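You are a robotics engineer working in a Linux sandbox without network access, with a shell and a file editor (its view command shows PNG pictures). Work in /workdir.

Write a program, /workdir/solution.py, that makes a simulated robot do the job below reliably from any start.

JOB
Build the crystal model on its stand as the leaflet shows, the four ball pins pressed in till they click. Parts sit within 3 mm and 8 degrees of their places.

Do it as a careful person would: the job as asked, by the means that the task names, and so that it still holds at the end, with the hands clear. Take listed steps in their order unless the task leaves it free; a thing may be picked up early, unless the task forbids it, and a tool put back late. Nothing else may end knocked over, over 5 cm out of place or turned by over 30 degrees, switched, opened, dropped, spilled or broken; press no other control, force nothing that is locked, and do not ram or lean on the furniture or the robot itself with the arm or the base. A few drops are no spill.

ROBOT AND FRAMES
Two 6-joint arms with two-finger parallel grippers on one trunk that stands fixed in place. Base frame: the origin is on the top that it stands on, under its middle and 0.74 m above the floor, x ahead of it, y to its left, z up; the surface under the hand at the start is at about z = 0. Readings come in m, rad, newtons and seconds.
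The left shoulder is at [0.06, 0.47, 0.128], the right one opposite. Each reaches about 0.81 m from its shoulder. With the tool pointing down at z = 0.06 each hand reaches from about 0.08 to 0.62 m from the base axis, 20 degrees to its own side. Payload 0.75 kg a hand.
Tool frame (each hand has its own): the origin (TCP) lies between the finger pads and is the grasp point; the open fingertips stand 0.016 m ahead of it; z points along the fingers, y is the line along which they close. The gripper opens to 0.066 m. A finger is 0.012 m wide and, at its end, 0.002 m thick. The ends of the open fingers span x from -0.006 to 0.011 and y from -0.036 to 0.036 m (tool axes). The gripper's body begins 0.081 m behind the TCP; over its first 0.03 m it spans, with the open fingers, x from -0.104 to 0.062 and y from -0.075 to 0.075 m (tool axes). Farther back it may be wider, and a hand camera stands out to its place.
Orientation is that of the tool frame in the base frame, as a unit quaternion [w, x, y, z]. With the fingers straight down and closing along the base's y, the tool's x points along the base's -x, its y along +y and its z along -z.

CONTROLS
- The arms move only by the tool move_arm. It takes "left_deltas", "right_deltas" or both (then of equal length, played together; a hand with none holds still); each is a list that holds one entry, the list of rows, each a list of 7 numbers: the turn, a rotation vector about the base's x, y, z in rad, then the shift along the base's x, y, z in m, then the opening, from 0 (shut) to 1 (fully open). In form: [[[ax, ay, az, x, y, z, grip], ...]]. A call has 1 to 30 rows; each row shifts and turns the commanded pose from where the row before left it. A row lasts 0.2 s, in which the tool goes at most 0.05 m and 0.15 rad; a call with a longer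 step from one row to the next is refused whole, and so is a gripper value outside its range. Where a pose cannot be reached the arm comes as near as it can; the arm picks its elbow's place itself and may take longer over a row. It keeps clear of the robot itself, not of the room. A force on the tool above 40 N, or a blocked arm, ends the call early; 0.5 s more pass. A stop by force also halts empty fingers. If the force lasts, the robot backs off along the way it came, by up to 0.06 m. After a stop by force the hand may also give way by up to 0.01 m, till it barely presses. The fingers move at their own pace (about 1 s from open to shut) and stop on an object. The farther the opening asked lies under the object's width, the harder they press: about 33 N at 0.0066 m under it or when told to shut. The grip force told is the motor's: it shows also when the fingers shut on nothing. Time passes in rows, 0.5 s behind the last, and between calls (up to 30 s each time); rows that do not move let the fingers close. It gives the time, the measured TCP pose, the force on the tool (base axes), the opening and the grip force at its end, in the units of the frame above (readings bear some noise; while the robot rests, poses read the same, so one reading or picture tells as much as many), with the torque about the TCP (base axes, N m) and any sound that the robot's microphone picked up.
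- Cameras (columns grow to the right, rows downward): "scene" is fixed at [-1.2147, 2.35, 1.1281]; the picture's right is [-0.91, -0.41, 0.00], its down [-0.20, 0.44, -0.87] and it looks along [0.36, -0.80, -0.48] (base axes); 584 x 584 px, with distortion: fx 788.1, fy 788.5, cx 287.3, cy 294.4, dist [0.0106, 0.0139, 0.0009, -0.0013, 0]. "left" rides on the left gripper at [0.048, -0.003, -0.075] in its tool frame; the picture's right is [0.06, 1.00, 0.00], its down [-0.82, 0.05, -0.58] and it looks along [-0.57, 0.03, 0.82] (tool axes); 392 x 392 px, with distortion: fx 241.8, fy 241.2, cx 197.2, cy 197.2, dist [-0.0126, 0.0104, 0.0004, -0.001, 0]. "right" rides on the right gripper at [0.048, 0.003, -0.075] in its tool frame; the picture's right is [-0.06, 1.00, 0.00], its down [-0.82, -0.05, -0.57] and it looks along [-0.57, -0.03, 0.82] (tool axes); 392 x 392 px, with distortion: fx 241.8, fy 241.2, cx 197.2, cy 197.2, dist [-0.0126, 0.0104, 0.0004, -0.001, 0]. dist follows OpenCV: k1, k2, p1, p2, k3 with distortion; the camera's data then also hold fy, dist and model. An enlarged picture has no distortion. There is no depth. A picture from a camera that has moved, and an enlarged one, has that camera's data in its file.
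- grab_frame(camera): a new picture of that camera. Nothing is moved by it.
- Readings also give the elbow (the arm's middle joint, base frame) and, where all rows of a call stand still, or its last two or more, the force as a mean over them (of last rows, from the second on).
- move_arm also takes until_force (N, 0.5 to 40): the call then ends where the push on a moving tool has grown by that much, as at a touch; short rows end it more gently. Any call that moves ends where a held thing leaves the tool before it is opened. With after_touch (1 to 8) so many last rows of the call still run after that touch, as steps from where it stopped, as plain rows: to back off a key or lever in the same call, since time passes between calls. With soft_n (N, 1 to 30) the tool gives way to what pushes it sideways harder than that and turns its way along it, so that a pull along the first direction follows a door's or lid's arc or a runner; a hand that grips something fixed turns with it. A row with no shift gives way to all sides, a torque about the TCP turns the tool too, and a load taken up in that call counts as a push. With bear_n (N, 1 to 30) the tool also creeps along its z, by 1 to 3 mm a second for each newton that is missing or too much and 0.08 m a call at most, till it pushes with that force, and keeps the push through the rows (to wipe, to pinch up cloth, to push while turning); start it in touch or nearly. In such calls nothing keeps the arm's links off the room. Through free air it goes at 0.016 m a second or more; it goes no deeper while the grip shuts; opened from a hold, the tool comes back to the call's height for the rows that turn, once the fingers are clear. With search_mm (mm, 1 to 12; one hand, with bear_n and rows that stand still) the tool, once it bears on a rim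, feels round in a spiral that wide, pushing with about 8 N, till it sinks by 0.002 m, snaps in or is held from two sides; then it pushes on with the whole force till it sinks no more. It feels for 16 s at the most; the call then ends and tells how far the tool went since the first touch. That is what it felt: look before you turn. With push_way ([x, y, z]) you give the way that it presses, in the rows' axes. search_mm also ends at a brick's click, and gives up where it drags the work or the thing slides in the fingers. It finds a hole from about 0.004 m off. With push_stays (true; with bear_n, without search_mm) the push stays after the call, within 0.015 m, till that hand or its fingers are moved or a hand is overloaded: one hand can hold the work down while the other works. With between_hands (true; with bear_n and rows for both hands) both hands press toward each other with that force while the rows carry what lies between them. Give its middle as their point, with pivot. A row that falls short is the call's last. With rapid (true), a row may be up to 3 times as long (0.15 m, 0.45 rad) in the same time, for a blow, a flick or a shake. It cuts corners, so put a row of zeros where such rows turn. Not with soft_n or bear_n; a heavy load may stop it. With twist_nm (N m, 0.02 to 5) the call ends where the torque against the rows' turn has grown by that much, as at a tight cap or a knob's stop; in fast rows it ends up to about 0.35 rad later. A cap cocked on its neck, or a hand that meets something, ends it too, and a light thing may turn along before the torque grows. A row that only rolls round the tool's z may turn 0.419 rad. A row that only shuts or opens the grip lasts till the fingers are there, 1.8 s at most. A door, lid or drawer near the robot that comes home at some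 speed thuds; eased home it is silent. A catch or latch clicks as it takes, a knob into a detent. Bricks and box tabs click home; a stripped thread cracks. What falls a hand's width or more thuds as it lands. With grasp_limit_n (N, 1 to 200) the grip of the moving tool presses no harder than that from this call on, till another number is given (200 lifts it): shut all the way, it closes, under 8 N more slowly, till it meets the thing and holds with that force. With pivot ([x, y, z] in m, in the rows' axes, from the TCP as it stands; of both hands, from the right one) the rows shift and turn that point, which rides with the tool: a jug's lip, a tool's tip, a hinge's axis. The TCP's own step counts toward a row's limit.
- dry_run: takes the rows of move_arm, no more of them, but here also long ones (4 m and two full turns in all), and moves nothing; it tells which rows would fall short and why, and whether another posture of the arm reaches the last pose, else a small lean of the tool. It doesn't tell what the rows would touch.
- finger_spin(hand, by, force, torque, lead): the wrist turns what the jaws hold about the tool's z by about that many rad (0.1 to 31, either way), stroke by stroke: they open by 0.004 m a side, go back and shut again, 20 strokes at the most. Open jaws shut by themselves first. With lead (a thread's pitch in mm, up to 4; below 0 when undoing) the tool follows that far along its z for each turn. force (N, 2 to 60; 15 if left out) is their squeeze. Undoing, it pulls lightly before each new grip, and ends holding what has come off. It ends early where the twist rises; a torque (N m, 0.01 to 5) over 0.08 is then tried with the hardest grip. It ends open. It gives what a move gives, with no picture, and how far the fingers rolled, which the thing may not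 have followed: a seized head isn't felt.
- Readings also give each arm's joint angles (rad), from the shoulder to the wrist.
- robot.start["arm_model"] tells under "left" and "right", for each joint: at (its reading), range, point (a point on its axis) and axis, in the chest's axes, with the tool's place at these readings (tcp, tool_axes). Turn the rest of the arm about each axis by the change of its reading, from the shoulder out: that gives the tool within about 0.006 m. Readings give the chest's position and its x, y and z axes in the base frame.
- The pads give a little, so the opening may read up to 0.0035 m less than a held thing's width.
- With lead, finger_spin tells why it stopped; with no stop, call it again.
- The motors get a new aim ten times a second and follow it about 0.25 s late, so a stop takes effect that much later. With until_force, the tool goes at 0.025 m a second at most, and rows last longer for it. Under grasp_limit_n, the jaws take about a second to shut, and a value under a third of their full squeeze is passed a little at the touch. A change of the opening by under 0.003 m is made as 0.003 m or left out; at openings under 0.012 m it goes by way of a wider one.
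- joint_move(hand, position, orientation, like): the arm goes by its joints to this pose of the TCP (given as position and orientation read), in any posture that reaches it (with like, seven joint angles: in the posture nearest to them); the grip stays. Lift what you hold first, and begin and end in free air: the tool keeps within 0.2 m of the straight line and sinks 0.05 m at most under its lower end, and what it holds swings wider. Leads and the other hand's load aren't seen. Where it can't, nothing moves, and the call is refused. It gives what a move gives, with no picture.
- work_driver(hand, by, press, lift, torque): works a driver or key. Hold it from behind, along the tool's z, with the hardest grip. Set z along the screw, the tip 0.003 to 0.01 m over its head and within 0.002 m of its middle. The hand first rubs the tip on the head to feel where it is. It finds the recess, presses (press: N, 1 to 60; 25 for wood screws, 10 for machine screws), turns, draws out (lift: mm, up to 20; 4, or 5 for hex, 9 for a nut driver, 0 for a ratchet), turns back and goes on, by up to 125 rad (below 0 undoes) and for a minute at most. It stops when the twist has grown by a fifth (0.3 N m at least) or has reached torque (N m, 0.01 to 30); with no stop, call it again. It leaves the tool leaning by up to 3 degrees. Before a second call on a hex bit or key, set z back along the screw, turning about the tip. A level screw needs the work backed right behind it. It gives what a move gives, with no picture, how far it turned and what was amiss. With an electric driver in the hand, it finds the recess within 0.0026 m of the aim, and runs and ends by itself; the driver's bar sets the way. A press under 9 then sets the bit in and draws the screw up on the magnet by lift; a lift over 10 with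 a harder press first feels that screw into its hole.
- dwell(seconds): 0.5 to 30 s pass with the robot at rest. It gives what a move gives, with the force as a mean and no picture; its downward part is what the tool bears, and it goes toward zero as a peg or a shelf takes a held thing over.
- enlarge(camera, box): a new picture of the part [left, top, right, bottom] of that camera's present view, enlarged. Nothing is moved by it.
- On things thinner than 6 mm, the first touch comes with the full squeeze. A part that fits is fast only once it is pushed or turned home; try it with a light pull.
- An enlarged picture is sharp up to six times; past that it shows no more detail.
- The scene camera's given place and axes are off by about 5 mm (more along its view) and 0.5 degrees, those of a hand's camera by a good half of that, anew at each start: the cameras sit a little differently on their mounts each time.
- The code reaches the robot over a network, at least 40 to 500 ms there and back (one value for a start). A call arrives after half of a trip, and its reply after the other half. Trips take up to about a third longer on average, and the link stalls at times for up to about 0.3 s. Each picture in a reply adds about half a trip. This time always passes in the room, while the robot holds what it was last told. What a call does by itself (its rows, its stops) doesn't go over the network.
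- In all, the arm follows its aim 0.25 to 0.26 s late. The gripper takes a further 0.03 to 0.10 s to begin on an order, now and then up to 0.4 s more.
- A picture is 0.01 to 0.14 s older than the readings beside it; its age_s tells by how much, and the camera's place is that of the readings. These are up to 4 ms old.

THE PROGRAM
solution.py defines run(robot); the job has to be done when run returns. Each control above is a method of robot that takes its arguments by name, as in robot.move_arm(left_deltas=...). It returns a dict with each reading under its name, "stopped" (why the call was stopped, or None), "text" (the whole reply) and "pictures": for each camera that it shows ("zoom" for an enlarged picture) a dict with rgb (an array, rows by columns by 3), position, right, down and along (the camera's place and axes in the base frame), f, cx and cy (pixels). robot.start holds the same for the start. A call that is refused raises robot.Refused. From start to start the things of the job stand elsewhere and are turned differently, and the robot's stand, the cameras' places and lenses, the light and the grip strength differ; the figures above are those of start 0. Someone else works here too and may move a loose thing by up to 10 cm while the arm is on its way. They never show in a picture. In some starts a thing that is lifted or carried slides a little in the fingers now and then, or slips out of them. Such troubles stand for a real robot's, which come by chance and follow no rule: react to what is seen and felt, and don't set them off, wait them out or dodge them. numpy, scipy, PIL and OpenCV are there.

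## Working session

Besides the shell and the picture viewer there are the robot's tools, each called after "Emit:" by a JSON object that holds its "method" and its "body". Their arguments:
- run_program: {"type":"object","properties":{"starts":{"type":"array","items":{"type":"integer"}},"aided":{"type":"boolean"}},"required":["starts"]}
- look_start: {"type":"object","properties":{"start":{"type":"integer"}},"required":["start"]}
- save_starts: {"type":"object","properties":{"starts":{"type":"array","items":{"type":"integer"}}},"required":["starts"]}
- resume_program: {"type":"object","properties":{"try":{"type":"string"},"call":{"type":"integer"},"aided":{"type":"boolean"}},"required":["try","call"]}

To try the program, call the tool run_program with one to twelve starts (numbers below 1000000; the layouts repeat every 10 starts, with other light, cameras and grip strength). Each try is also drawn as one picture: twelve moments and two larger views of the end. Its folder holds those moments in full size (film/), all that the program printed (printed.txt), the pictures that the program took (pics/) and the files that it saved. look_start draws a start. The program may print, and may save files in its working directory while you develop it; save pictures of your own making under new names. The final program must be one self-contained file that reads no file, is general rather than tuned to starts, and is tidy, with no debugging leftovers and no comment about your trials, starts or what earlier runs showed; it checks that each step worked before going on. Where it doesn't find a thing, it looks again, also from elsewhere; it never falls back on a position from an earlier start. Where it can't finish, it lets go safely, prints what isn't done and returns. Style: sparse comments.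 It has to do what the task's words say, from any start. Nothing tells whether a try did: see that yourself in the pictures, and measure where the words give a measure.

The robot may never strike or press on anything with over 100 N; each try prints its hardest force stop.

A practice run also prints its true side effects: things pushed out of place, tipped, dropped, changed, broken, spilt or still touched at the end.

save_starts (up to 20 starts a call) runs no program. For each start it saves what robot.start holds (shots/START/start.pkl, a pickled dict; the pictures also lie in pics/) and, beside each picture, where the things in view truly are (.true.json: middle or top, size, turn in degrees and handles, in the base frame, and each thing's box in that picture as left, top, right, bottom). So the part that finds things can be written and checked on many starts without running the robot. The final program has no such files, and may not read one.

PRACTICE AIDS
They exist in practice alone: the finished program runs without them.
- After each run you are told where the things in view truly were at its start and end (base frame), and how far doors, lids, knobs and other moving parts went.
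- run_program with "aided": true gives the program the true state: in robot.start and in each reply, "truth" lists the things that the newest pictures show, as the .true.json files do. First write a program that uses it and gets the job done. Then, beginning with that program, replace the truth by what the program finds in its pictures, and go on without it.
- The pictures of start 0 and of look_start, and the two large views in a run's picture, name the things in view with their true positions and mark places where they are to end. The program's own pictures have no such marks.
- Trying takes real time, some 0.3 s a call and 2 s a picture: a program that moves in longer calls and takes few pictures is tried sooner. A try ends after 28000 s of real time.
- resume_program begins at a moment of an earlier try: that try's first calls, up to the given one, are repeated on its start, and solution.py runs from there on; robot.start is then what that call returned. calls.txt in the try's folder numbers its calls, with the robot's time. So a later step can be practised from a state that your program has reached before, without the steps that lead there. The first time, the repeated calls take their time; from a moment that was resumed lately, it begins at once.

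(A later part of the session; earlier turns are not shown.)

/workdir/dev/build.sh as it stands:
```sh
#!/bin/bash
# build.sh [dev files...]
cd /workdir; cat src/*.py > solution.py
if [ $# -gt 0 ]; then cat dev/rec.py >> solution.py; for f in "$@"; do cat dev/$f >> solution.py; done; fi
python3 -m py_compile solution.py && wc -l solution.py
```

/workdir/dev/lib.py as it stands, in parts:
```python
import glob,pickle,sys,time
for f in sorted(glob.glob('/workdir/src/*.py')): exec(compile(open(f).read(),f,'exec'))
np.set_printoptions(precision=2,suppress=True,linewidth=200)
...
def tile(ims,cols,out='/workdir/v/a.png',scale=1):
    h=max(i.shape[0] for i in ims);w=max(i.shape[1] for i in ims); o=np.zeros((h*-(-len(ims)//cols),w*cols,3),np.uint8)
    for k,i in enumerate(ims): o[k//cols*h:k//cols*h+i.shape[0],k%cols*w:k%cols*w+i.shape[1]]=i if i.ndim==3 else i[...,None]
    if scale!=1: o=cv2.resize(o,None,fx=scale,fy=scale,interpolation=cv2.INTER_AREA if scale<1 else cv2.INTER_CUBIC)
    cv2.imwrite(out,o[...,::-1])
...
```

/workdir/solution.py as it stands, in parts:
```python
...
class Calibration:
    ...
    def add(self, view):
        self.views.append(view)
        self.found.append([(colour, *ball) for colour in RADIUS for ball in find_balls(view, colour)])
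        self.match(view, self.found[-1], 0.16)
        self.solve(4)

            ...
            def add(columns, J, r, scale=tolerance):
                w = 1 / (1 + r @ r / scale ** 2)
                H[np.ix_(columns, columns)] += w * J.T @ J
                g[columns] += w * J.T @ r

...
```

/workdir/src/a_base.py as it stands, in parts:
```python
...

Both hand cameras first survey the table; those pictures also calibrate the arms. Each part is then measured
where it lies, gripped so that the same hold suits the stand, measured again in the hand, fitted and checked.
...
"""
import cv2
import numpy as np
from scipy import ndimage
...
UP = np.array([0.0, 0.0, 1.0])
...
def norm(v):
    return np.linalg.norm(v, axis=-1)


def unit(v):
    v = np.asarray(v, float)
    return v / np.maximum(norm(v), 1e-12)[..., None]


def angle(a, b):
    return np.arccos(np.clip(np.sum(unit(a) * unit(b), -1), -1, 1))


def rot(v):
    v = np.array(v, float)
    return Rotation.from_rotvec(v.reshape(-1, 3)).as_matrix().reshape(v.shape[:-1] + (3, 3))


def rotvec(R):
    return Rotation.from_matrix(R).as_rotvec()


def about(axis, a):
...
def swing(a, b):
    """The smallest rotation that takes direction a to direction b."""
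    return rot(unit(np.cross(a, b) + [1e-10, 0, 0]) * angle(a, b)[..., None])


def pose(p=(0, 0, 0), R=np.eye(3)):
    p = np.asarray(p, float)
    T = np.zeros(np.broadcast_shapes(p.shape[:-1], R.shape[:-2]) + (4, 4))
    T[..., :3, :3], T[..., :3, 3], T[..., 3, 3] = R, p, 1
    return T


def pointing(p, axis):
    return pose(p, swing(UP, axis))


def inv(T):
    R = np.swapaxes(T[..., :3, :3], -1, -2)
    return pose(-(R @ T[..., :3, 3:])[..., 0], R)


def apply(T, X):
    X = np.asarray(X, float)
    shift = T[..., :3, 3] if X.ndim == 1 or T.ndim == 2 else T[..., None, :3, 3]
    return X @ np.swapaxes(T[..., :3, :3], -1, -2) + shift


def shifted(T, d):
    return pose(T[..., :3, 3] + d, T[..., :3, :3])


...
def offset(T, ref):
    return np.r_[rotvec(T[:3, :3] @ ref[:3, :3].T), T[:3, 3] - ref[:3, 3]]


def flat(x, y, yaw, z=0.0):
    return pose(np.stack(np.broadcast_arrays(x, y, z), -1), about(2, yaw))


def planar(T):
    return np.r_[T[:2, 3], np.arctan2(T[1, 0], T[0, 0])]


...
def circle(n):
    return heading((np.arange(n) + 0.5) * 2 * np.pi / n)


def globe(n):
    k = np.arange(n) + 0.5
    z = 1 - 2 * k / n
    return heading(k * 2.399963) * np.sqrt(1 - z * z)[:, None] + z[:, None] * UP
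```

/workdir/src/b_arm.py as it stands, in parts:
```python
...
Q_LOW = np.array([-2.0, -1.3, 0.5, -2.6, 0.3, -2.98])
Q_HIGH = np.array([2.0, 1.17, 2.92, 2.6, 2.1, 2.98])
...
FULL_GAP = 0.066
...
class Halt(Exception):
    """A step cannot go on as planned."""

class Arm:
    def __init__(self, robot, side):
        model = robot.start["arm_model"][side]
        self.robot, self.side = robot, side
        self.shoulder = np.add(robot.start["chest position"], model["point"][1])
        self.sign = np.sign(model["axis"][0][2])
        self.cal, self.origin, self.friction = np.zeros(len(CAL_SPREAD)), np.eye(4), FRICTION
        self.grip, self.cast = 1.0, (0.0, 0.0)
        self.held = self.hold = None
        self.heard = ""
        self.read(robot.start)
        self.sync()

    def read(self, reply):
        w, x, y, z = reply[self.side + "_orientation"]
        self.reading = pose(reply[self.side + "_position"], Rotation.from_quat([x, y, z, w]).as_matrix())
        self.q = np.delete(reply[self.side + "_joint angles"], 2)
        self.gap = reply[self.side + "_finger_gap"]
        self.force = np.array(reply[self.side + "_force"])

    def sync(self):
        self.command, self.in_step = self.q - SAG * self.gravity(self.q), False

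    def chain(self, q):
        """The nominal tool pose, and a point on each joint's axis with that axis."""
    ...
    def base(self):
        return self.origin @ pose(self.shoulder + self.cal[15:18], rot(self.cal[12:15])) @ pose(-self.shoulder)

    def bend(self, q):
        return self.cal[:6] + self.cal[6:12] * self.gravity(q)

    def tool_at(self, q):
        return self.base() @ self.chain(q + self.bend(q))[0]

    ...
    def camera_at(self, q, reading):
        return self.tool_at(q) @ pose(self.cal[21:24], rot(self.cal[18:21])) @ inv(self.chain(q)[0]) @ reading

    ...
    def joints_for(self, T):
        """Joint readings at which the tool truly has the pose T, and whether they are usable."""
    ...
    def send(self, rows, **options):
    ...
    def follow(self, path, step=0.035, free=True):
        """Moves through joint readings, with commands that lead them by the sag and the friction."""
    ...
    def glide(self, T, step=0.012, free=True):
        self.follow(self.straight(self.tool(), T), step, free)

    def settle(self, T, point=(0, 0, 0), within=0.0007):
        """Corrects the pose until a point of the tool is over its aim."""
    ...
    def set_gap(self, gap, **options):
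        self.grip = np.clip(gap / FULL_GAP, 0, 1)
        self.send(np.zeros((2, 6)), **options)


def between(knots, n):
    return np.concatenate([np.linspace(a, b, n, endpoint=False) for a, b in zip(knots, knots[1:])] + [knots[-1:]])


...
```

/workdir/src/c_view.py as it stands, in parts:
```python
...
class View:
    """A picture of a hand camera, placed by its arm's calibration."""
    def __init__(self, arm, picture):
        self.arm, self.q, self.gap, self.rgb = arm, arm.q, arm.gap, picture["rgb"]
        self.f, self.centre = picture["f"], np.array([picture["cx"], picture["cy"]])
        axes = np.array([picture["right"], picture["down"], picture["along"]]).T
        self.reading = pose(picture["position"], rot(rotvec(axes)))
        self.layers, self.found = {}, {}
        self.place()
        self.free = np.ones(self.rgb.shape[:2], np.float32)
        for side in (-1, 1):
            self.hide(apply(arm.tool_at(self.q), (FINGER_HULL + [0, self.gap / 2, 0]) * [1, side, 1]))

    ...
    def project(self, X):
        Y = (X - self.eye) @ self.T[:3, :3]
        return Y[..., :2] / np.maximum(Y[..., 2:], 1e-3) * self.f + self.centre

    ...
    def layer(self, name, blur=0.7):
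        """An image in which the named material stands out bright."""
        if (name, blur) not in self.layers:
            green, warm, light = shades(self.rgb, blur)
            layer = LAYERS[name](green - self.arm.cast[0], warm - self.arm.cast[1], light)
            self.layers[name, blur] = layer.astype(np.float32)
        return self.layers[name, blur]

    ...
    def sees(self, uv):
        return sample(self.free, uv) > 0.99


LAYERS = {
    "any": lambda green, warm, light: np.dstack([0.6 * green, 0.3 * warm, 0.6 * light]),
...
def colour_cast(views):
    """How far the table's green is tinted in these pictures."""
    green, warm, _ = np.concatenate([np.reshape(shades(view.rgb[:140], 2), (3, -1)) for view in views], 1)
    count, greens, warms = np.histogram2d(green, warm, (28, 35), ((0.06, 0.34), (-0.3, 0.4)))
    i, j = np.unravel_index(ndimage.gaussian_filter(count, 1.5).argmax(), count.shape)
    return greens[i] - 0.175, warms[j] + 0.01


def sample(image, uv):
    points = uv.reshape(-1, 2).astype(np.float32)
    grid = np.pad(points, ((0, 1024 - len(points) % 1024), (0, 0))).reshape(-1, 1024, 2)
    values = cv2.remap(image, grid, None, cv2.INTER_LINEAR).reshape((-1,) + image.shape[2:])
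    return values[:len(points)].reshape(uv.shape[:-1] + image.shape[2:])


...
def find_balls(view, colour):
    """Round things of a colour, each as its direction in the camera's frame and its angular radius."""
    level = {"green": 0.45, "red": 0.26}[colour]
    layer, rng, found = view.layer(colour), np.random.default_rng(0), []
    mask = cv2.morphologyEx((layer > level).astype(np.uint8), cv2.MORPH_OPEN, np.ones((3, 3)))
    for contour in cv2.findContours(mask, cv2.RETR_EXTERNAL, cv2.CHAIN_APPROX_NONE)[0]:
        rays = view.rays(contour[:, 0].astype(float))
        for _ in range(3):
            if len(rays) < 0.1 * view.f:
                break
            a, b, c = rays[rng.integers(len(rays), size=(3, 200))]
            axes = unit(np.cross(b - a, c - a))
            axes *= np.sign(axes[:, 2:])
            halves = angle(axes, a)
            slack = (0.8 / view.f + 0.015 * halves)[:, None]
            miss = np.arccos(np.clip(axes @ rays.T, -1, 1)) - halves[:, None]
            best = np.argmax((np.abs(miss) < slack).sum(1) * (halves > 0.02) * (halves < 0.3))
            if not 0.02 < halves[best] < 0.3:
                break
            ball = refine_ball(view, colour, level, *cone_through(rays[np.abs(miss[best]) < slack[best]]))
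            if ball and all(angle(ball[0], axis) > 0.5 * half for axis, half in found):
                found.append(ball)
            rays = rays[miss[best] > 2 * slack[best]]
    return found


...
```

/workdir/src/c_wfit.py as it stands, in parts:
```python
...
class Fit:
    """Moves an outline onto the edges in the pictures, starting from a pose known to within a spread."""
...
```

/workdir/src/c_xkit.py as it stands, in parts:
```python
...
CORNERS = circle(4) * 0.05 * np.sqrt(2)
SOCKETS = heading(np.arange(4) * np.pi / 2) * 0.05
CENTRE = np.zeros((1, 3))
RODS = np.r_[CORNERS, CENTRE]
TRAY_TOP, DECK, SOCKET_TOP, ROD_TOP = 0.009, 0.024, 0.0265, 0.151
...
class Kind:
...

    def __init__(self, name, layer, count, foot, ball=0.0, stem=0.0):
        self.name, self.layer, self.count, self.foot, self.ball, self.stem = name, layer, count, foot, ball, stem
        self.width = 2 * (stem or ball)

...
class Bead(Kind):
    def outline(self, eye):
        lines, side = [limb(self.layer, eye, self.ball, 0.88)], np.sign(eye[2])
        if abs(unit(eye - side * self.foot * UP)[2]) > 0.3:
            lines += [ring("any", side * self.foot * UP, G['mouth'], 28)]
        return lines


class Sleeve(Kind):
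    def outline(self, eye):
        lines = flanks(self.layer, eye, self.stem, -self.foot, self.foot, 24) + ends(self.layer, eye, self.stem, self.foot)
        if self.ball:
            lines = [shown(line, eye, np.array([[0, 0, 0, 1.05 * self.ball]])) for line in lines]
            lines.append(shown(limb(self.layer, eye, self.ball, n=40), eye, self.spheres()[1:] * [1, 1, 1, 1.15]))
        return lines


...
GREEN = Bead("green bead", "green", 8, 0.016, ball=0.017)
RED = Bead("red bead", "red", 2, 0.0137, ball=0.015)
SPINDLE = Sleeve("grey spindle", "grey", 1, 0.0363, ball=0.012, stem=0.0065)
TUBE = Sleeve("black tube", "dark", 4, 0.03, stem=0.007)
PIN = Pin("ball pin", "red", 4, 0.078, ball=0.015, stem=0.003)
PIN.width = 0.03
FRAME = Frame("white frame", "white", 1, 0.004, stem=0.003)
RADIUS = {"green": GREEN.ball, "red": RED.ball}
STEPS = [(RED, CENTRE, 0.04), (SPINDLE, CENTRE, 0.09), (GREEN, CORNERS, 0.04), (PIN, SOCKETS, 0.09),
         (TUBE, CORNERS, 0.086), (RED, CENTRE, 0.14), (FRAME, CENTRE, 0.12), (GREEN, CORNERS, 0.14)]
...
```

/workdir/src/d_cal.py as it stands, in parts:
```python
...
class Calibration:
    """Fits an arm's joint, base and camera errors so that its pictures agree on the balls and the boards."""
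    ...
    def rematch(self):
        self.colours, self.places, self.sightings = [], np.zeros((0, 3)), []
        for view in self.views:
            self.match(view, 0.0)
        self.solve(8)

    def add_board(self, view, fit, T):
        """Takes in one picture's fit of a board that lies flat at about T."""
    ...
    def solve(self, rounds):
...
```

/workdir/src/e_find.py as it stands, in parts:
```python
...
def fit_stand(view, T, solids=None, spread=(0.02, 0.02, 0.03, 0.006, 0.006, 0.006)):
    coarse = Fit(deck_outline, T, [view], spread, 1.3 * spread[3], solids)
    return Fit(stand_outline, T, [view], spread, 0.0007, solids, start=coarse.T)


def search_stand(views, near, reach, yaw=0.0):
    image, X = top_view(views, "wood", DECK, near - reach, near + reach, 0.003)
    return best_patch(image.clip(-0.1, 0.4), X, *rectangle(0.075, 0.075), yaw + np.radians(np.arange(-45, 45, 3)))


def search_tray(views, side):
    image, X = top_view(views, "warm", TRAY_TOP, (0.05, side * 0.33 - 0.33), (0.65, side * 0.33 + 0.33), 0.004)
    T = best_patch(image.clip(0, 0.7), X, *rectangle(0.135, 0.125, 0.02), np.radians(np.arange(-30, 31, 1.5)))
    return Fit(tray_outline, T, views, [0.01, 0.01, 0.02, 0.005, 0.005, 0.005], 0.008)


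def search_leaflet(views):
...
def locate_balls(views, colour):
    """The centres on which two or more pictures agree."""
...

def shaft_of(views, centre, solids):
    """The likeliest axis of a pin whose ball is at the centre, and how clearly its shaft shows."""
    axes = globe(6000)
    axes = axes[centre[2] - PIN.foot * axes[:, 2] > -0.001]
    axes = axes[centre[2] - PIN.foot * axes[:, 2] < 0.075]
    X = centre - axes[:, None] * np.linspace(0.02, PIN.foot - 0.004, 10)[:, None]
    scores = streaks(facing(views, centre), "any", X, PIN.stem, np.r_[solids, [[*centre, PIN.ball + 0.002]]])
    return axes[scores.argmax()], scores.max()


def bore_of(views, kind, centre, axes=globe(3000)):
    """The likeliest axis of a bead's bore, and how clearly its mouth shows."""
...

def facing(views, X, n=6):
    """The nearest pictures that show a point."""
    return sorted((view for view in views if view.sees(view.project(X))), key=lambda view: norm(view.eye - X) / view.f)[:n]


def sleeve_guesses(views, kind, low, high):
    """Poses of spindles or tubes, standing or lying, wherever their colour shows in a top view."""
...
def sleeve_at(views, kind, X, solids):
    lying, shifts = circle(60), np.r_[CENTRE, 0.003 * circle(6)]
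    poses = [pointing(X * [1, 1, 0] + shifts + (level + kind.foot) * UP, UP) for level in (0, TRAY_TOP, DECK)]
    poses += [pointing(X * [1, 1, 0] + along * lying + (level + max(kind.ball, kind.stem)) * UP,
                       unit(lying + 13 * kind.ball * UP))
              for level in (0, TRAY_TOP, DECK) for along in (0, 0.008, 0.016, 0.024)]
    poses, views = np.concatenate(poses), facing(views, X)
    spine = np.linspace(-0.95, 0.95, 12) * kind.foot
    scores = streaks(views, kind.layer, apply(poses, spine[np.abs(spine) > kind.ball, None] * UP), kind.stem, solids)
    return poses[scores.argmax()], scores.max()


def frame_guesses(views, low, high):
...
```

View /workdir/v/a.png

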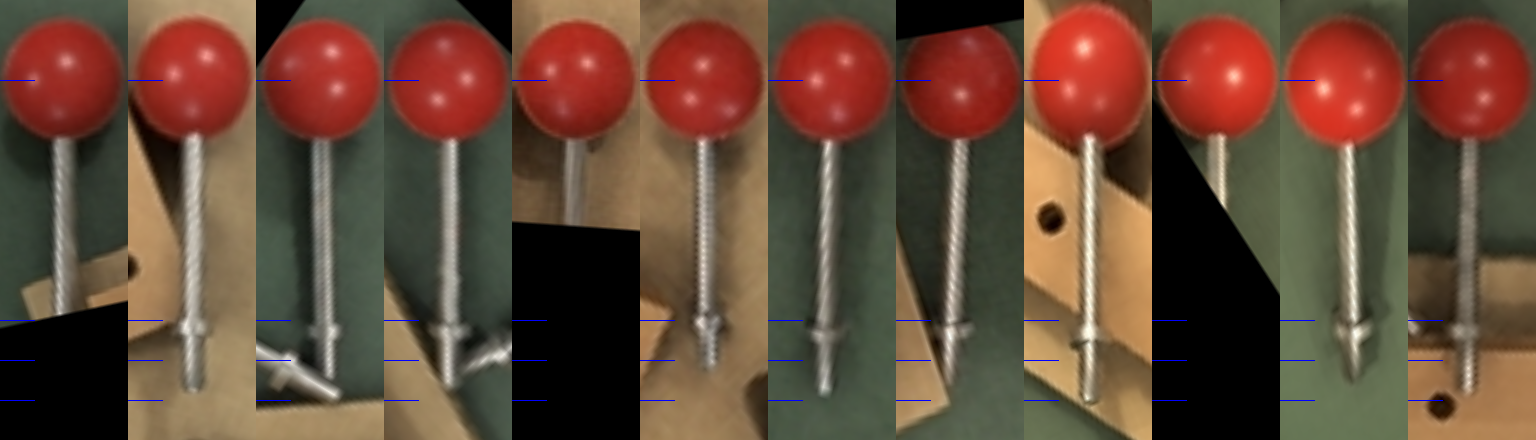

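```bash
cd /workdir && cat > src/f_bench.py <<'E'


# ---------------------------------------------------------------- the bench

def lattice(xs, ys, zs, radius):
    return [[x, y, z, radius] for x in xs for y in ys for z in zs]


def finger_spheres():
    for z in (0.0155, 0.011, 0.005, -0.002, -0.011, -0.022, -0.036, -0.052, -0.07):
        radius = 0.001 + 0.13 * (0.016 - z)
        wide = 0.0053 + 0.262 * (0.016 - z) - 0.8 * radius
        yield from lattice(PAD_X + np.array([-wide, 0, wide]), [radius], [z], radius)


PAD_X = 0.003
LENS = np.array([0.048, 0, -0.075])
FINGER = np.array(list(finger_spheres()))
PALM = np.array(lattice((-0.017, 0.002, 0.021), np.linspace(-0.064, 0.064, 9), [-0.093], 0.014)
                + lattice([0], (-0.015, 0.015), (-0.13, -0.17), 0.036)
                + lattice((-0.047, -0.07, -0.093), (-0.01, 0.01), (-0.112, -0.138), 0.018)
                + [[0.052, 0, -0.083, 0.016]])
PEGS = np.array([[x, y, 0] for x in (-0.095, -0.03, 0.035) for y in (0.093, 0.031, -0.031, -0.093)][:-1])


def placed(T, spheres):
    centres = apply(T, spheres[:, :3])
    return np.concatenate([centres, np.broadcast_to(spheres[:, 3:], centres.shape[:-1] + (1,))], -1)


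def hand_spheres(arm, q, gap, loaded=False):
    """Spheres that cover the hand and the forearm at these joint readings."""
    finger = FINGER + [0, gap / 2, 0, 0]
    load = [placed(arm.hold, arm.held.spheres())] if loaded and arm.held else []
    T, joints, _ = arm.chain(q + arm.bend(q))
    shares = np.linspace(0, 0.6, 5)[:, None]
    forearm = apply(arm.base(), joints[..., 3:4, :] * (1 - shares) + joints[..., 2:3, :] * shares)
    forearm = np.concatenate([forearm, np.full(forearm.shape[:-1] + (1,), 0.04)], -1)
    hand = placed(arm.base() @ T, np.concatenate([finger, finger * [1, -1, 1, 1], PALM, *load]))
    return np.concatenate([hand, forearm], -2)


def solid(T, centre, half=(0, 0, 0), radius=0.0):
    """A box with rounded edges; it also serves as a ball or a rod."""
    return T @ pose(centre), np.array(half, float), radius


def part_solids(kind, T):
    if kind is FRAME:
        bars = [solid(T, c, np.abs(np.cross(UP, c)) + [0, 0, 0.001], 0.003) for c in SOCKETS]
        return bars + [solid(T, c, (0.004, 0.004, 0), 0.004) for c in CORNERS]
    top = (kind.foot - kind.stem) * kind.flips
    bottom, square = kind.stem - kind.foot, 0.3 * kind.stem
    stem = solid(T, (top + bottom) / 2 * UP, square + (top - bottom) / 2 * UP, kind.stem - square)
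    return [solid(T, (0, 0, 0), radius=kind.ball)] * (kind.ball > 0) + [stem] * (kind.stem > 0)


def clearance(spheres, solids, enough=0.03):
    """The room that each set of spheres has from the table and the solids."""
    every = spheres.reshape(-1, 4)
    room = np.minimum(every[:, 2] - every[:, 3] + 0.0015, enough)
    low, high = (np.ascontiguousarray((every[:, :3] + s * (every[:, 3:] + enough)).T) for s in (-1, 1))
    for T, half, radius in solids:
        centre, extent = T[:3, 3], np.abs(T[:3, :3]) @ half + radius
        near = np.flatnonzero((low[2] < centre[2] + extent[2]) & (low[1] < centre[1] + extent[1])
                              & (high[1] > centre[1] - extent[1]) & (low[0] < centre[0] + extent[0])
                              & (high[0] > centre[0] - extent[0]))
        beyond = np.abs((every[near, :3] - centre) @ T[:3, :3]) - half
        distance = norm(beyond.clip(0)) + beyond.max(1).clip(None, 0) - radius - every[near, 3]
        room[near] = np.minimum(room[near], distance)
    return room.reshape(spheres.shape[:-1]).min(-1)


class Part:
    def __init__(self, kind, T):
        self.kind, self.T, self.setbacks = kind, T, 0

    @property
    def place(self):
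        return self.T[:3, 3]


class Bench:
    """What is known of the things on the table. Fitted parts are kept in the stand's frame."""

    def __init__(self):
        self.stand, self.loose, self.fitted = None, [], []
        self.fixtures = [solid(np.eye(4), (-0.005, 0, 0.2), (0, 0, 0.2), 0.055)]

    def add_arm(self, T):
        self.fixtures += [solid(T @ flat(0, 0, k * np.pi / 4), (0, 0, 0), (0.1025, 0.0425, 0.018)) for k in range(4)]
        self.fixtures.append(solid(T, (0, 0, 0.07), (0, 0, 0.05), 0.07))

    def add_tray(self, T, pegged):
        self.fixtures.append(solid(T, (0, 0, 0), (0.135, 0.125, TRAY_TOP - 0.0015)))
        if pegged:
            self.fixtures += [solid(T, peg, (0, 0, 0.021), 0.0028) for peg in PEGS]
        else:
            self.fixtures.append(solid(T, (-0.1, -0.027, 0), (0.015, 0.089, 0.0255)))
            self.fixtures += [solid(T, (x, -0.035, 0), (0.005, 0.07, 0.0165)) for x in (0.017, 0.073)]

    def add_leaflet(self, T):
        self.fixtures.append(solid(T @ pose(R=about(1, 0.3)), (0.04, 0, 0.15), (0.042, 0.212, 0.16)))
        self.fixtures.append(solid(T, (0.1, 0, 0), (0.08, 0.212, 0.06)))

    def on_stand(self):
        return [Part(part.kind, self.stand @ part.T) for part in self.fitted]

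    def solids(self, without=None):
        solids = self.fixtures + [solid(self.stand, (0, 0, 0), (0.075, 0.075, DECK - 0.001))]
        solids += [solid(self.stand, rod, (0, 0, ROD_TOP - 0.003), 0.003) for rod in RODS]
        for part in self.loose + self.on_stand():
            if part is not without:
                solids += part_solids(part.kind, part.T)
        return solids

    def blockers(self, but_at=None, arm=None):
        """Spheres for whatever may hide an edge, leaving out the part at one place."""
        parts = self.loose + self.on_stand() + ([Part(arm.held, arm.tool() @ arm.hold)] if arm and arm.held else [])
        spheres = [placed(part.T, part.kind.spheres()) for part in parts
                   if but_at is None or norm(part.place - but_at) > 0.012]
        return np.concatenate([np.zeros((0, 4)), *spheres]) + [0, 0, 0, 0.0015]

    def missing(self, kind):
        return kind.count - sum(part.kind is kind for part in self.loose + self.fitted)

    def could_lie_at(self, X):
        taken = any(norm(part.place - X) < 0.018 and part.kind is not FRAME for part in self.loose + self.on_stand())
        return (not taken and -0.1 < X[0] < 0.68 and abs(X[1]) < 0.72 and X[2] < 0.1
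                and clearance(np.array([[*X, 0]]), self.fixtures) > 0.004)

    def move_stand(self, T):
        self.stand = flat(*planar(T))
        for fitted in self.on_stand():
            self.loose = [part for part in self.loose if norm(part.place - fitted.place) > 0.012]

    def review_balls(self, views, least=2):
        """Brings the loose beads and pins up to date with these pictures."""
        for colour, level in BALL_LEVELS.items():
            known = [part for part in self.loose if part.kind.layer == colour]
            for part in known:
                dots = part.place + 0.009 * circle(8)
                shares = [np.mean(sample(view.layer(colour), view.project(dots)) > level) for view in views
                          if view.sees(view.project(dots)).all()]
                if len(shares) > 1 and max(shares) < 0.4:
                    self.loose.remove(part)
            for centre, sightings in locate_balls(views, colour):
                same = [part for part in known if part in self.loose and norm(part.place - centre) < 0.018]
                if same and sightings >= least:
                    same[0].T = pose(centre, same[0].T[:3, :3])
                elif sightings >= least and self.could_lie_at(centre):
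                    self.loose.append(self.ball_part(views, colour, centre))

    def ball_part(self, views, colour, centre):
        if colour == "red":
            axis, score = shaft_of(views, centre, self.blockers(centre))
            if score > 0.36 or centre[2] > 0.05:
                return Part(PIN, pointing(centre, axis))
        return Part(RED if colour == "red" else GREEN, pose(centre))

    def look_for(self, kind, views, low, high):
        """Adds the spindles, tubes or frame that these pictures show, as far as any are missing."""
        if kind is FRAME:
            guesses = frame_guesses(views, low, high)
        else:
            guesses = [sleeve_at(views, kind, X, self.blockers()) for X in sleeve_guesses(views, kind, low, high)
                       if self.could_lie_at(X + 0.02 * UP)]
        fits = [Fit(kind.outline, T, facing(views, T[:3, 3]), [0.1] * 3 + [0.004] * 3, 0.004, self.blockers())
                for T in guesses]
        for fit in sorted(fits, key=lambda fit: -fit.support):
            if fit.support > kind.support and self.missing(kind) > 0 and self.could_lie_at(fit.T[:3, 3]):
                self.loose.append(Part(kind, fit.T))
E
cat > src/g_plan.py <<'E'


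# ---------------------------------------------------------------- planning

def tool_turns():
    leans = [np.sin(lean) * circle(n) - np.cos(lean) * UP
             for lean, n in ((1e-6, 1), (0.17, 8), (0.34, 12), (0.5, 16), (0.65, 20), (0.79, 24))]
    rolls = about(2, np.arange(24) * np.pi / 12) @ np.diag([-1.0, 1, -1])
    return (swing(-UP, np.concatenate(leans))[:, None] @ rolls).reshape(-1, 3, 3)


TURNS = tool_turns()
FLIP = np.diag([1.0, -1, -1, 1])
CRUISE, BACK_OFF, LIFT, HOVER = 0.172, 0.045, 0.04, 0.016
LEAST_ROOM, RELEASE_PLAY = 0.002, 0.009

Goal = namedtuple("Goal", "T rise fall")  # a part's resting pose, the height it comes from, how far it may slide down
Grasp = namedtuple("Grasp", "cost tool gap hold")
Plan = namedtuple("Plan", "cost arm grasp goal T fall")


def strain(q):
    return np.sum(np.exp((Q_LOW - q).clip(None, 0) / 0.08) + np.exp((q - Q_HIGH).clip(None, 0) / 0.08), -1)


def lean_cost(T):
    return (angle(T[..., :3, 2], -UP) / 0.8) ** 2


def crowding(room):
    return np.where(room < LEAST_ROOM, np.inf, (np.clip(0.007 - room, 0, None) / 0.0025) ** 2)


def backed(T, distance):
    return shifted(T, -distance * T[..., :3, 2])


def grip_choices(part):
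    """Tool orientations with their gripped points, and what speaks against each."""
    kind, axis, closing = part.kind, part.T[:3, 2], TURNS[:, :, 1]
    if isinstance(kind, Bead):
        R = TURNS[np.abs(closing @ axis) < 0.5]
        unseen = np.arccos(np.abs(R @ unit(LENS) @ axis)) - 0.7
        return R, np.tile(part.place, (len(R), 1)), 8 * (R[:, :, 1] @ axis) ** 2 + 2 * unseen.clip(0, 0.6)
    if kind is FRAME:
        bars = np.repeat(apply(part.T, SOCKETS), len(TURNS), 0)
        R, across = np.tile(TURNS, (4, 1, 1)), unit(bars - part.place)
        square, points = across * np.sign(np.sum(across * R[:, :, 1], 1) + 1e-9)[:, None], bars
    else:
        R, square = TURNS, unit(closing - np.outer(closing @ axis, axis))
        points = part.place - np.outer(np.sign(R[:, :, 2] @ axis), axis) * (kind.foot - 0.011) * kind.flips
    near = angle(R[:, :, 1], square) < 0.15
    return swing(R[near, :, 1], square[near]) @ R[near], points[near], np.zeros(near.sum())


def grasps(bench, arm, part):
    R, points, base_cost = grip_choices(part)
    kind, solids, own = part.kind, bench.solids(part), part_solids(part.kind, part.T)
    best, tools, gaps = np.full(len(R), np.inf), pose(points, R), np.zeros(len(R))
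    for depth, shallow in ((0.003, 0), (0.006, 0.15), (0.009, 0.9), (0.0115, 3), (0.0135, 8)):
        T = pose(points - R @ [PAD_X, 0, depth], R)
        q, usable = arm.joints_for(np.array([T, backed(T, 0.02), backed(T, BACK_OFF), shifted(T, LIFT * UP)]))
        for play, narrow in ((0.018, 0), (0.009, 1)):
            cost = base_cost + shallow + narrow + lean_cost(T) + strain(q).max(0)
            i = np.flatnonzero(usable.all(0) & (cost < best))
            room = clearance(hand_spheres(arm, q[:, i], kind.width + play), solids, 0.008).min(0)
            fouls = clearance(hand_spheres(arm, q[0, i], kind.width + 0.003), own, 0.002) < 0
            cost = cost[i] + crowding(room - fouls)
            i, cost = i[cost < best[i]], cost[cost < best[i]]
            best[i], tools[i], gaps[i] = cost, T[i], kind.width + play
    holds = inv(tools) @ part.T
    if kind.flips:
        holds[holds[:, 2, 2] > 0] @= FLIP
    return [Grasp(*values) for values in zip(best, tools, gaps, holds) if np.isfinite(values[0])]


def best_plan(bench, arm, kind, grasp_list, goals):
    """The cheapest way to bring a part, in one of these grasps, to one of these goals; None if there is none."""
    if not grasp_list:
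        return None
    n = 4 if kind is FRAME else 24
    rests = np.array([goal.T for goal in goals])[:, None] @ flat(0, 0, np.arange(n) * 2 * np.pi / n)
    holds = inv(np.array([grasp.hold for grasp in grasp_list]))
    g, s, y = np.nonzero(np.einsum("syi,gi->gsy", rests[..., 2, :3], holds[:, :3, 2]) < -0.5)
    tools = rests[s, y] @ holds[g]
    rises, falls = np.array([goal[1:] for goal in goals])[s].T
    costs = np.array([grasp.cost for grasp in grasp_list])[g] + lean_cost(tools)
    order, solids, best = np.argsort(costs), bench.solids(), None

    def column(i, heights):
        return arm.joints_for(shifted(tools[i], heights[..., None] * UP))

    def room_at(q):
        return clearance(hand_spheres(arm, q, kind.width + RELEASE_PLAY), solids, 0.012) - 0.003

    for i in np.array_split(order, len(order) // 1500 + 1):
        if not len(i) or best and costs[i[0]] > best.cost - 0.3:
            break
        q, usable = column(i, np.array([falls[i], rises[i]]))
        i, q = i[usable.all(0)], q[:, usable.all(0)]
        rough = costs[i] + strain(q).max(0) + crowding(room_at(q[0]))
        i = i[np.argsort(rough)[:min(80, np.isfinite(rough).sum())]]
        if not len(i):
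            continue
        heights = np.linspace(rises[i], 0, 14)
        q, usable = column(i, heights)
        total = costs[i] + np.maximum.accumulate(strain(q) + crowding(room_at(q) * usable)) + (heights / 0.06) ** 2
        total[heights > falls[i] + 1e-6] = np.inf
        level, j = np.unravel_index(total.argmin(), total.shape)
        if total[level, j] < (best.cost if best else np.inf):
            k = i[j]
            best = Plan(total[level, j], arm, grasp_list[g[k]], goals[s[k]], rests[s[k], y[k]], heights[level, j])
    return best


def resting_goals(bench, kind, giver, taker):
    """Poses on the bare table, within reach of both arms, from which the taker can best grip a part."""
    x, y = np.meshgrid(np.arange(0.04, 0.47, 0.015), np.arange(-0.36, 0.37, 0.015))
    spots, size = np.c_[x.ravel(), y.ravel(), np.zeros(x.size)], max(kind.ball, kind.stem)
    away = np.arctan2(*(spots - taker.shoulder).T[1::-1])
    if kind is PIN:
        rests = [flat(*spots.T[:2], away + turn, size) @ pose(R=about(1, -1.41)) for turn in (-0.8, -0.35, 0.35, 0.8)]
    else:
        rests = [flat(*spots.T[:2], away + turn, kind.foot) for turn in ((0.4, -0.4) if kind is FRAME else (0,))]
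    rests = np.concatenate(rests)
    room = clearance(placed(shifted(rests, UP), kind.spheres()), [(shifted(T, UP), *rest) for T, *rest in bench.solids()], 0.05)
    cost = np.where(room < 0.012, np.inf, ((0.05 - room) / 0.03) ** 2)
    cost += (np.clip(0.22 - norm(rests[:, :2, 3] - bench.stand[:2, 3]), 0, None) / 0.08) ** 2
    for arm in (giver, taker):
        cost += ((norm(rests[:, :2, 3] - arm.shoulder[:2]) - 0.38) / 0.13) ** 2
    for _ in range(8):
        T = rests[cost.argmin()]
        if np.isfinite(cost.min()):
            yield Goal(T, LIFT, 0.0)
        cost[(norm(rests[:, :3, 3] - T[:3, 3]) < 0.05) & (norm(rests[:, :3, 1] - T[:3, 1]) < 0.3)] = np.inf


def viewpoint(bench, arm, X, distances, penalty, pitches=(0.2, 0.38)):
    """Joint readings from which the hand's camera has X in plain view; penalty rates the directions from X."""
    rays = [about(0, side) @ about(1, -pitch) @ UP for pitch in pitches for side in (-0.33, 0, 0.33)
            if pitch < 0.25 or not side and not arm.held]
    spots = np.array([LENS + distance * ray for distance in distances for ray in rays])
    R = np.repeat(TURNS[::2], len(spots), 0)
    T = pose(X - (R @ np.tile(spots, (len(TURNS[::2]), 1))[..., None])[..., 0], R)
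    q, usable = arm.joints_for(T)
    usable &= T[:, 2, 3] > CRUISE + 0.012
    q, eyes, solids = q[usable], apply(T[usable], LENS), bench.solids()
    cost = penalty(unit(eyes - X)) + 5 * norm(eyes - X) + 2 * strain(q) + norm((q - arm.q) * [1, 1, 1, 0.5, 0.5, 0.3])
    for i in np.array_split(np.argsort(cost), len(cost) // 40 + 1):
        spheres = hand_spheres(arm, q[i], arm.gap, True)
        sight = X + unit(eyes[i] - X)[:, None] * np.linspace(0.085, 0.25, 20)[:, None]
        plain = clearance(np.insert(sight, 3, 0.012, -1), bench.fixtures) > 0
        good = plain & (clearance(spheres, solids) > 0.02) & ((spheres[..., 2] - spheres[..., 3]).min(1) > CRUISE - 0.005)
        if good.any():
            return q[i[good.argmax()]]
    raise Halt("there is no viewpoint")


def route(bench, arm, goal):
    """Joint readings that lead to the goal well clear of everything: up, across and down."""
    solids, gap, rng = bench.solids(), max(arm.gap, arm.grip * FULL_GAP), np.random.default_rng(0)

    def raised(q, level):
        spheres, T = hand_spheres(arm, q, gap, True), arm.tool_at(q)
        rise = level - (spheres[:, 2] - spheres[:, 3]).min()
        if rise < 0.004:
            return q
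        inward = unit((arm.shoulder - T[:3, 3]) * [1, 1, 0])
        options = arm.joints_for(shifted(T, rise * (UP + np.outer([0, 0.3, 0.6, 1, 1.5], inward))))[0]
        return options[np.argmax(options[:, 2] > Q_LOW[2])].clip(Q_LOW, Q_HIGH)

    def spare_room(path):
        spheres = hand_spheres(arm, between([arm.q, *path], 30), gap, True)
        room = clearance(spheres, solids)
        run = np.r_[0, np.cumsum(norm(np.diff(spheres[..., :3], axis=0)).max(1))]
        needed = np.minimum(np.minimum(room[0] + 0.08 * run, room[-1] + 0.08 * (run[-1] - run)) - 0.004, 0.018)
        return (room - needed).min(), room.min() - min(room[0] - 0.002, room[-1] - 0.002, 0.005)

    def candidates():
        if np.abs(goal - arm.q).max() < 0.25:
            yield [goal]
        for level in (CRUISE, CRUISE + 0.025, CRUISE + 0.06):
            yield [raised(arm.q, level), raised(goal, level), goal]
        for _ in range(150):
            ends = [raised(q, rng.uniform(0.08, 0.24)) for q in (arm.q, goal)]
            knots = np.array([ends[0], raised(np.mean(ends, 0), rng.uniform(0.18, 0.26)), ends[1]])
            yield [*(knots + rng.normal(size=(3, 6)) * rng.uniform(0, 0.2, (3, 1))).clip(Q_LOW, Q_HIGH), goal]

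    rated = []
    for path in candidates():
        spare, least = spare_room(path)
        if spare > 0:
            return path
        rated += [(spare, path)] * bool(least > 0)
    if not rated:
        raise Halt("there is no clear way")
    return max(rated, key=lambda entry: entry[0])[1]
E
cat > src/h_build.py <<'E'


# ---------------------------------------------------------------- the job

# Bearing, reach and height of the hand, then extra wrist pitch, side swing and roll.
SURVEY = [(-0.45, 0.3, 0.26, 0, 0, 1.4), (-0.1, 0.36, 0.26, 0, 0.2, 1.5), (0.25, 0.3, 0.24, 0.2, -0.1, 1.6),
          (0.55, 0.38, 0.28, -0.15, 0.1, 1.4), (0.85, 0.3, 0.25, 0, 0, 1.7), (1.2, 0.3, 0.26, 0.1, -0.2, 1.4),
          (1.2, 0.24, 0.24, 0.25, 0, 0.4), (0.6, 0.22, 0.26, 0.3, 0, -0.3), (1.2, 0.32, 0.27, 0, 0, -1.4),
          (0.9, 0.4, 0.25, -0.1, 0.2, -1.6), (0.55, 0.3, 0.24, 0, -0.2, -1.4), (0.2, 0.38, 0.27, 0.1, 0, -1.7),
          (-0.2, 0.3, 0.24, -0.2, 0.1, -1.5)]
PARKED = (0, 0.3, 0.28, 0, 0, 0)
# Wrist joints for the close looks at the stand.
STAND_WRISTS = [(0.6, 1.3, -2.2), (-0.5, 1.0, -2.6), (0, 1.7, -0.4), (0.6, 1.1, 2.6), (-0.6, 1.3, 2.2)]


def posture(arm, bearing, reach, z, pitch, side, roll):
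    R = about(2, arm.sign * bearing)
    T = pose(arm.shoulder * [1, 1, 0] + R @ [reach, 0, z], R @ np.diag([-1.0, 1, -1]))
    return arm.joints_for(T)[0] + [0, 0, 0, side, pitch, roll]


class Builder:
    def __init__(self, robot):
        self.robot, self.bench = robot, Bench()
        self.arms = [Arm(robot, "left"), Arm(robot, "right")]
        self.active = None

    # ------------------------------------------------------------ moving and looking

    def use(self, arm):
        if self.active not in (arm, None):
            self.active.follow(route(self.bench, self.active, posture(self.active, *PARKED)))
        self.active = arm

    def travel(self, arm, q):
        self.use(arm)
        arm.follow(route(self.bench, arm, q))

    def arm_for(self, X):
        return min(self.arms, key=lambda arm: norm(X - arm.shoulder) - 0.2 * (arm is self.active))

    def picture(self, arm, spheres=None):
        """A picture of the whole view, or enlarged around some spheres."""
        camera = self.robot.start["pictures"][arm.side]
        size = side = len(camera["rgb"])
        corner = np.zeros(2)
        if spheres is not None:
            X = (spheres[:, None, :3] + spheres[:, None, 3:] * globe(40)).reshape(-1, 3)
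            X = apply(inv(arm.camera_at(arm.q, arm.reading @ arm.mount)), X)
            uv = (X[:, :2] / X[:, 2:].clip(0.01) * camera["f"] + [camera["cx"], camera["cy"]]).clip(0, size)
            side = np.clip(np.ptp(uv, axis=0).max(), size / 5, size)
            corner = ((uv.min(0) + uv.max(0) - side) / 2).clip(0, size - side)
        box = [int(v) for v in (*corner, *(corner.astype(int) + side))]
        return View(arm, self.robot.enlarge(camera=arm.side, box=box)["pictures"]["zoom"])

    def look_at(self, arm, X, radius, earlier=(), wanted=None):
        """Takes a picture of a place, from a wanted direction or else from a new one."""
        def penalty(ways):
            if wanted is not None:
                return 4 * angle(ways, wanted)
            alike = sum(8 * (0.62 - angle(ways, view.eye - X)).clip(0) for view in earlier)
            return alike + 6 * (angle(ways, UP) - 0.35 - 0.15 * len(earlier)).clip(0)

        if not arm.held:
            arm.grip = 1.0
        distances = np.array([0.23, 0.29, 0.37]) + 0.6 * max(radius - 0.07, 0)
        self.travel(arm, viewpoint(self.bench, arm, X, distances, penalty))
        return self.picture(arm, np.array([[*X, radius]]))

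    def sweep(self, arm):
        for entry in SURVEY:
            arm.follow([posture(arm, *entry)])
            yield self.picture(arm)

    # ------------------------------------------------------------ the survey

    def survey(self):
        for arm in self.arms:
            arm.follow([arm.joints_for(shifted(arm.tool(), [-0.03, -0.03 * arm.sign, 0.03]))[0], posture(arm, *PARKED)])
        calibrations = [self.calibrate(arm) for arm in self.arms]
        self.align(calibrations)
        bench = self.bench
        for arm, calibration in zip(self.arms, calibrations):
            plate = Fit(plate_outline, pose(apply(arm.base(), arm.shoulder) * [1, 1, 0]), calibration.views,
                        [1e-4, 1e-4, 0.03, 0.01, 0.01, 1e-4], 0.015)
            bench.add_arm(plate.T)
            bench.add_tray(flat(*planar(search_tray(calibration.views, -arm.sign).T)), pegged=arm.side == "left")
        bench.add_leaflet(search_leaflet([view for c in calibrations for view in c.views]).T)
        for calibration in calibrations:
            self.take_stock(calibration.views)

    def calibrate(self, arm):
        calibration, views = Calibration(arm), list(self.sweep(arm))
        arm.cast = colour_cast(views)
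        for view in views:
            calibration.add(view)
        calibration.rematch()
        tray = flat(*planar(search_tray(views, -arm.sign).T))
        for view in views:
            fit = Fit(tray_outline, tray, [view], [0.005] * 3 + [0.003] * 3)
            if fit.support > 0.7:
                calibration.add_board(view, fit, tray)
        calibration.solve(5)
        stand = search_stand(views, np.array([0.32, 0.0]), 0.3)
        for wrist in STAND_WRISTS:
            T = pose(stand[:3, 3] + 0.03 * UP - TURNS @ (LENS + 0.29 * about(1, -0.28) @ UP), TURNS)
            q, usable = arm.joints_for(T)
            q = min(q[usable & (T[:, 2, 3] > CRUISE + 0.025)], key=lambda q: norm(q[3:] - wrist))
            up = np.array([0, -0.12, 0, 0, 0, 0])
            arm.follow([arm.q + up, q + up, q])
            view = self.picture(arm, placed(stand, np.c_[RODS + DECK * UP, [0.055] * 5]))
            fit = self.sight_stand(arm, view, stand)
            calibration.add(fit.view if fit else view)
            if fit:
                stand = flat(*planar(fit.T))
                calibration.add_board(fit.view, fit, stand)
                calibration.solve(4)
        calibration.rematch()
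        if len(calibration.boards) < 2:
            raise Halt("the stand was not found")
        arm.follow([arm.q + up, posture(arm, *PARKED)])
        return calibration

    def sight_stand(self, arm, view, guess):
        """Fits the stand in this picture, or else searches a wide one for it."""
        blockers = None if self.bench.stand is None else self.bench.blockers(arm=arm)
        fit = fit_stand(view, guess, blockers)
        if fit.support < 0.6:
            view = self.picture(arm)
            found = search_stand([view], guess[:2, 3], 0.24, planar(guess)[2])
            if self.bench.fitted:
                blockers = np.concatenate([placed(found @ part.T, part.kind.spheres()) for part in self.bench.fitted])
            fit = fit_stand(view, found, blockers)
        fit.view = view
        note("stand", fit.support, fit.points, fit.hits, offset(fit.T, guess) * 1000)  #D
        return fit if fit.support > 0.6 and fit.hits.get("brass", 0) > 10 else None

    def align(self, calibrations):
        """Shifts both arms' frames halfway toward each other, so that they agree on the stand."""
        one, other = (calibration.boards[-1].copy() for calibration in calibrations)
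        other[2] -= np.round((other[2] - one[2]) / (np.pi / 2)) * np.pi / 2
        self.bench.stand = flat(*(one + other) / 2)
        note("align", (one - other) * 1000)  #D
        for calibration, state in zip(calibrations, (one, other)):
            calibration.arm.origin = self.bench.stand @ inv(flat(*state))
            for view in calibration.views:
                view.place()

    def take_stock(self, views, near=None):
        side = -views[0].arm.sign
        low, high = ((-0.05, side * 0.3 - 0.35), (0.62, side * 0.3 + 0.35)) if near is None else (near - 0.25, near + 0.25)
        self.bench.review_balls(views, 3 if near is None else 2)
        for kind in (SPINDLE, TUBE, FRAME):
            if self.bench.missing(kind) > 0:
                self.bench.look_for(kind, views, low, high)
        note("stock", {k.name: self.bench.missing(k) for k in KINDS if self.bench.missing(k)})  #D

    def search_near(self, X):
        arm, X, views = self.arm_for(X), X * [1, 1, 0], []
        for _ in range(3):
            views.append(self.look_at(arm, X, 0.22, views))
        self.take_stock(views, X)

    def search_all(self):
        for arm in self.arms:
            arm.grip = 1.0
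            self.travel(arm, posture(arm, *SURVEY[0]))
            self.take_stock(list(self.sweep(arm)))

    def find_stand(self, arm):
        views = []
        for _ in range(4):
            views.append(self.look_at(arm, self.bench.stand[:3, 3] + DECK * UP, 0.12, views))
            fit = self.sight_stand(arm, views[-1], self.bench.stand)
            if fit:
                return self.bench.move_stand(fit.T)
        raise Halt("the stand was not found")

    # ------------------------------------------------------------ picking up

    def inspect(self, part):
        """Measures a loose part from two sides, or more if its bore does not show."""
        arm, kind, views, wanted = self.arm_for(part.place), part.kind, [], None
        while len(views) < 6:
            views.append(self.look_at(arm, part.place, max(0.06, norm(kind.spheres()[:, :3]).max() + 0.02), views, wanted))
            if len(views) < 2:
                continue
            self.bench.review_balls(views)
            if part not in self.bench.loose:
                raise Missing(part.place)
            blockers, axis = self.bench.blockers(part.place), part.T[:3, 2]
            if kind.layer == "red":
                axis, shaft = shaft_of(views, part.place, blockers)
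                note("shaft", axis, shaft)  #D
                part.kind = PIN if shaft > 0.36 or part.place[2] > 0.05 else RED
                if part.kind is not kind:
                    part.T = pointing(part.place, axis)
                    raise Halt(f"the {kind.name} is a {part.kind.name}")
            if isinstance(kind, Bead):
                axis, score = bore_of(views, kind, part.place)
                sight = max((unit(view.eye - part.place) @ axis for view in views), key=abs)
                note("bore", axis, score, sight)  #D
                wanted = axis * np.sign(sight) if score > 0.4 and wanted is None else None
                if score < 0.5 or abs(sight) < 0.6 and wanted is not None:
                    continue
            fit = Fit(kind.outline, pose(part.place, swing(part.T[:3, 2], axis) @ part.T[:3, :3]), views,
                      [0.08] * 3 + [0.003] * 3, 0.0012 if kind.layer in RADIUS else 0.004, blockers)
            note("inspect", kind.name, fit.T[:3, 3] * 1000, fit.T[:3, 2], fit.support, keep=("inspect", kind, fit.T, views))  #D
            if fit.support > 0.55:
                part.T = fit.T
                return
            if kind.layer not in RADIUS:
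                self.bench.loose.remove(part)
                raise Missing(part.place)
        raise Halt(f"a {kind.name} could not be made out")

    def plan_for(self, part, goals):
        """A way straight to the stand, or else to a place on the table from which there is one."""
        bench, kind = self.bench, part.kind
        options = {arm: grasps(bench, arm, part) for arm in self.arms}
        bench.loose.remove(part)
        try:
            plans = [best_plan(bench, arm, kind, options[arm], goals) for arm in self.arms]
            direct = min(filter(None, plans), key=lambda plan: plan.cost, default=None)
            if direct and direct.cost < 7:
                return direct
            takers = sorted(self.arms, key=lambda arm: min(norm(goal.T[:3, 3] - arm.shoulder) for goal in goals))
            for taker, giver in ((taker, giver) for taker in takers for giver in takers if options[giver]):
                for rest in resting_goals(bench, kind, giver, taker):
                    first = best_plan(bench, giver, kind, options[giver], [rest])
                    second = first and best_plan(bench, taker, kind, grasps(bench, taker, Part(kind, rest.T)), goals)
                    if second and (not direct or max(first.cost, second.cost) < direct.cost - 2):
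                        return first
            if not direct:
                raise Halt(f"no way was found to take a {kind.name} to the stand")
            return direct
        finally:
            bench.loose.append(part)

    def pick(self, part, arm, grasp):
        kind, tool = part.kind, grasp.tool
        self.use(arm)
        arm.set_gap(grasp.gap)
        self.travel(arm, arm.joints_for(backed(tool, BACK_OFF))[0])
        view = self.picture(arm, placed(part.T, kind.spheres() + [0, 0, 0, 0.008]))
        fit = Fit(kind.outline, part.T, [view], [0.01] * 3 + [0.001] * 3, 0.003, self.bench.blockers(part.place))
        note("last look", fit.support, offset(fit.T, part.T) * 1000, keep=("last", kind, fit.T, [view]))  #D
        if fit.support < 0.5:
            raise Halt(f"the {kind.name} is no longer where it was")
        tool = shifted(tool, fit.T[:3, 3] - part.place)
        arm.glide(backed(tool, 0.012))
        arm.glide(tool, 0.006)
        arm.settle(tool, within=0.0012)
        arm.set_gap(0)
        note("gripped", arm.gap * 1000, offset(arm.tool(), tool) * 1000)  #D
        if abs(arm.gap - kind.width + 0.001) > 0.0036:
            arm.set_gap(grasp.gap)
            arm.glide(backed(tool, BACK_OFF))
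            raise Halt(f"the fingers missed the {kind.name}")
        self.bench.loose.remove(part)
        arm.held, arm.hold = kind, grasp.hold
        arm.glide(shifted(tool, LIFT * UP))

    def measure_hold(self, arm):
        """Finds how the part sits in the fingers."""
        kind, T = arm.held, arm.tool() @ arm.hold
        if arm.gap < kind.width - 0.005:
            raise Halt(f"the {kind.name} has left the fingers")
        view = self.picture(arm, placed(T, kind.spheres() + [0, 0, 0, 0.008]))
        fit = fit_held(view, kind, T)
        note("hold", fit.support, fit.hits, offset(inv(arm.tool()) @ fit.T, arm.hold) * 1000, keep=("hold", kind, fit.T, [view]))  #D
        if fit.support < 0.45:
            raise Halt(f"the {kind.name} could not be made out in the fingers")
        arm.hold = inv(arm.tool()) @ fit.T

    # ------------------------------------------------------------ setting down

    def carry(self, arm, goals):
        self.measure_hold(arm)
        plan = best_plan(self.bench, arm, arm.held, [Grasp(0, None, None, arm.hold)], goals)
        if not plan:
            raise Halt(f"the {arm.held.name} cannot be placed as it is held")
        self.travel(arm, arm.joints_for(shifted(plan.T, plan.goal.rise * UP) @ inv(arm.hold))[0])
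        self.measure_hold(arm)
        return plan

    def lower(self, arm, T, height, step=0.012, free=True):
        tool = shifted(T, height * UP) @ inv(arm.hold)
        arm.glide(tool, step, free)
        return tool

    def release(self, arm):
        arm.set_gap(arm.held.width + RELEASE_PLAY)
        arm.held = None

    def put_down(self, arm, goals):
        kind, plan = arm.held, self.carry(arm, goals)
        self.lower(arm, plan.T, 0.008)
        self.lower(arm, plan.T, -0.0005, 0.006, False)
        self.release(arm)
        self.bench.loose.append(Part(kind, plan.T))
        self.bench.loose[-1].setbacks = -1
        arm.glide(shifted(arm.tool(), LIFT * UP))

    def goals(self, kind, seats):
        entry = (SOCKET_TOP if kind is PIN else ROD_TOP) + kind.foot - seats[0][2]
        fall = 0.0 if kind in (PIN, FRAME) else np.clip(entry - 0.025, 0, 0.07)
        return [Goal(self.bench.stand @ pose(seat), entry + HOVER, fall) for seat in seats]

    def mount(self, arm, seats):
        """Threads the held part on its rod, or presses it into its socket, and lets go."""
        bench, kind = self.bench, arm.held
        plan = self.carry(arm, self.goals(kind, seats))
        seat, entry = inv(bench.stand) @ plan.T, plan.goal.rise - HOVER
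        feet = CORNERS if kind is FRAME else CENTRE - kind.foot * UP
        view = self.picture(arm)
        fit = fit_stand(view, bench.stand, bench.blockers(arm=arm), (0.002, 0.002, 0.01, 0.002, 0.002, 0.0007))
        note("hover stand", fit.support, fit.points, fit.hits, offset(fit.T, bench.stand) * 1000, keep=("stand", None, fit.T, [view]))  #D
        if fit.support < 0.5:
            self.find_stand(arm)
            raise Halt("the stand was not where it had been")
        T = fit.T @ seat
        arm.settle(self.lower(arm, T, entry + 0.004), apply(arm.hold, feet))
        self.lower(arm, T, entry - 0.009, 0.006, False)
        self.measure_hold(arm)
        miss = apply(inv(T) @ arm.tool() @ arm.hold, feet) - feet
        note("entered", (miss - entry * UP) * 1000, arm.force)  #D
        if miss[:, 2].max() > entry - 0.004 or norm(miss[:, :2]).max() > 0.004:
            arm.glide(shifted(arm.tool(), 0.02 * UP))
            raise Halt(f"the {kind.name} did not go on")
        if kind is PIN:
            self.press(arm, T)
        else:
            self.lower(arm, T, plan.fall + 0.001, 0.012, False)
        note("down", plan.fall, offset(arm.tool() @ arm.hold, T) * 1000)  #D
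        self.release(arm)
        bench.fitted.append(Part(kind, seat))
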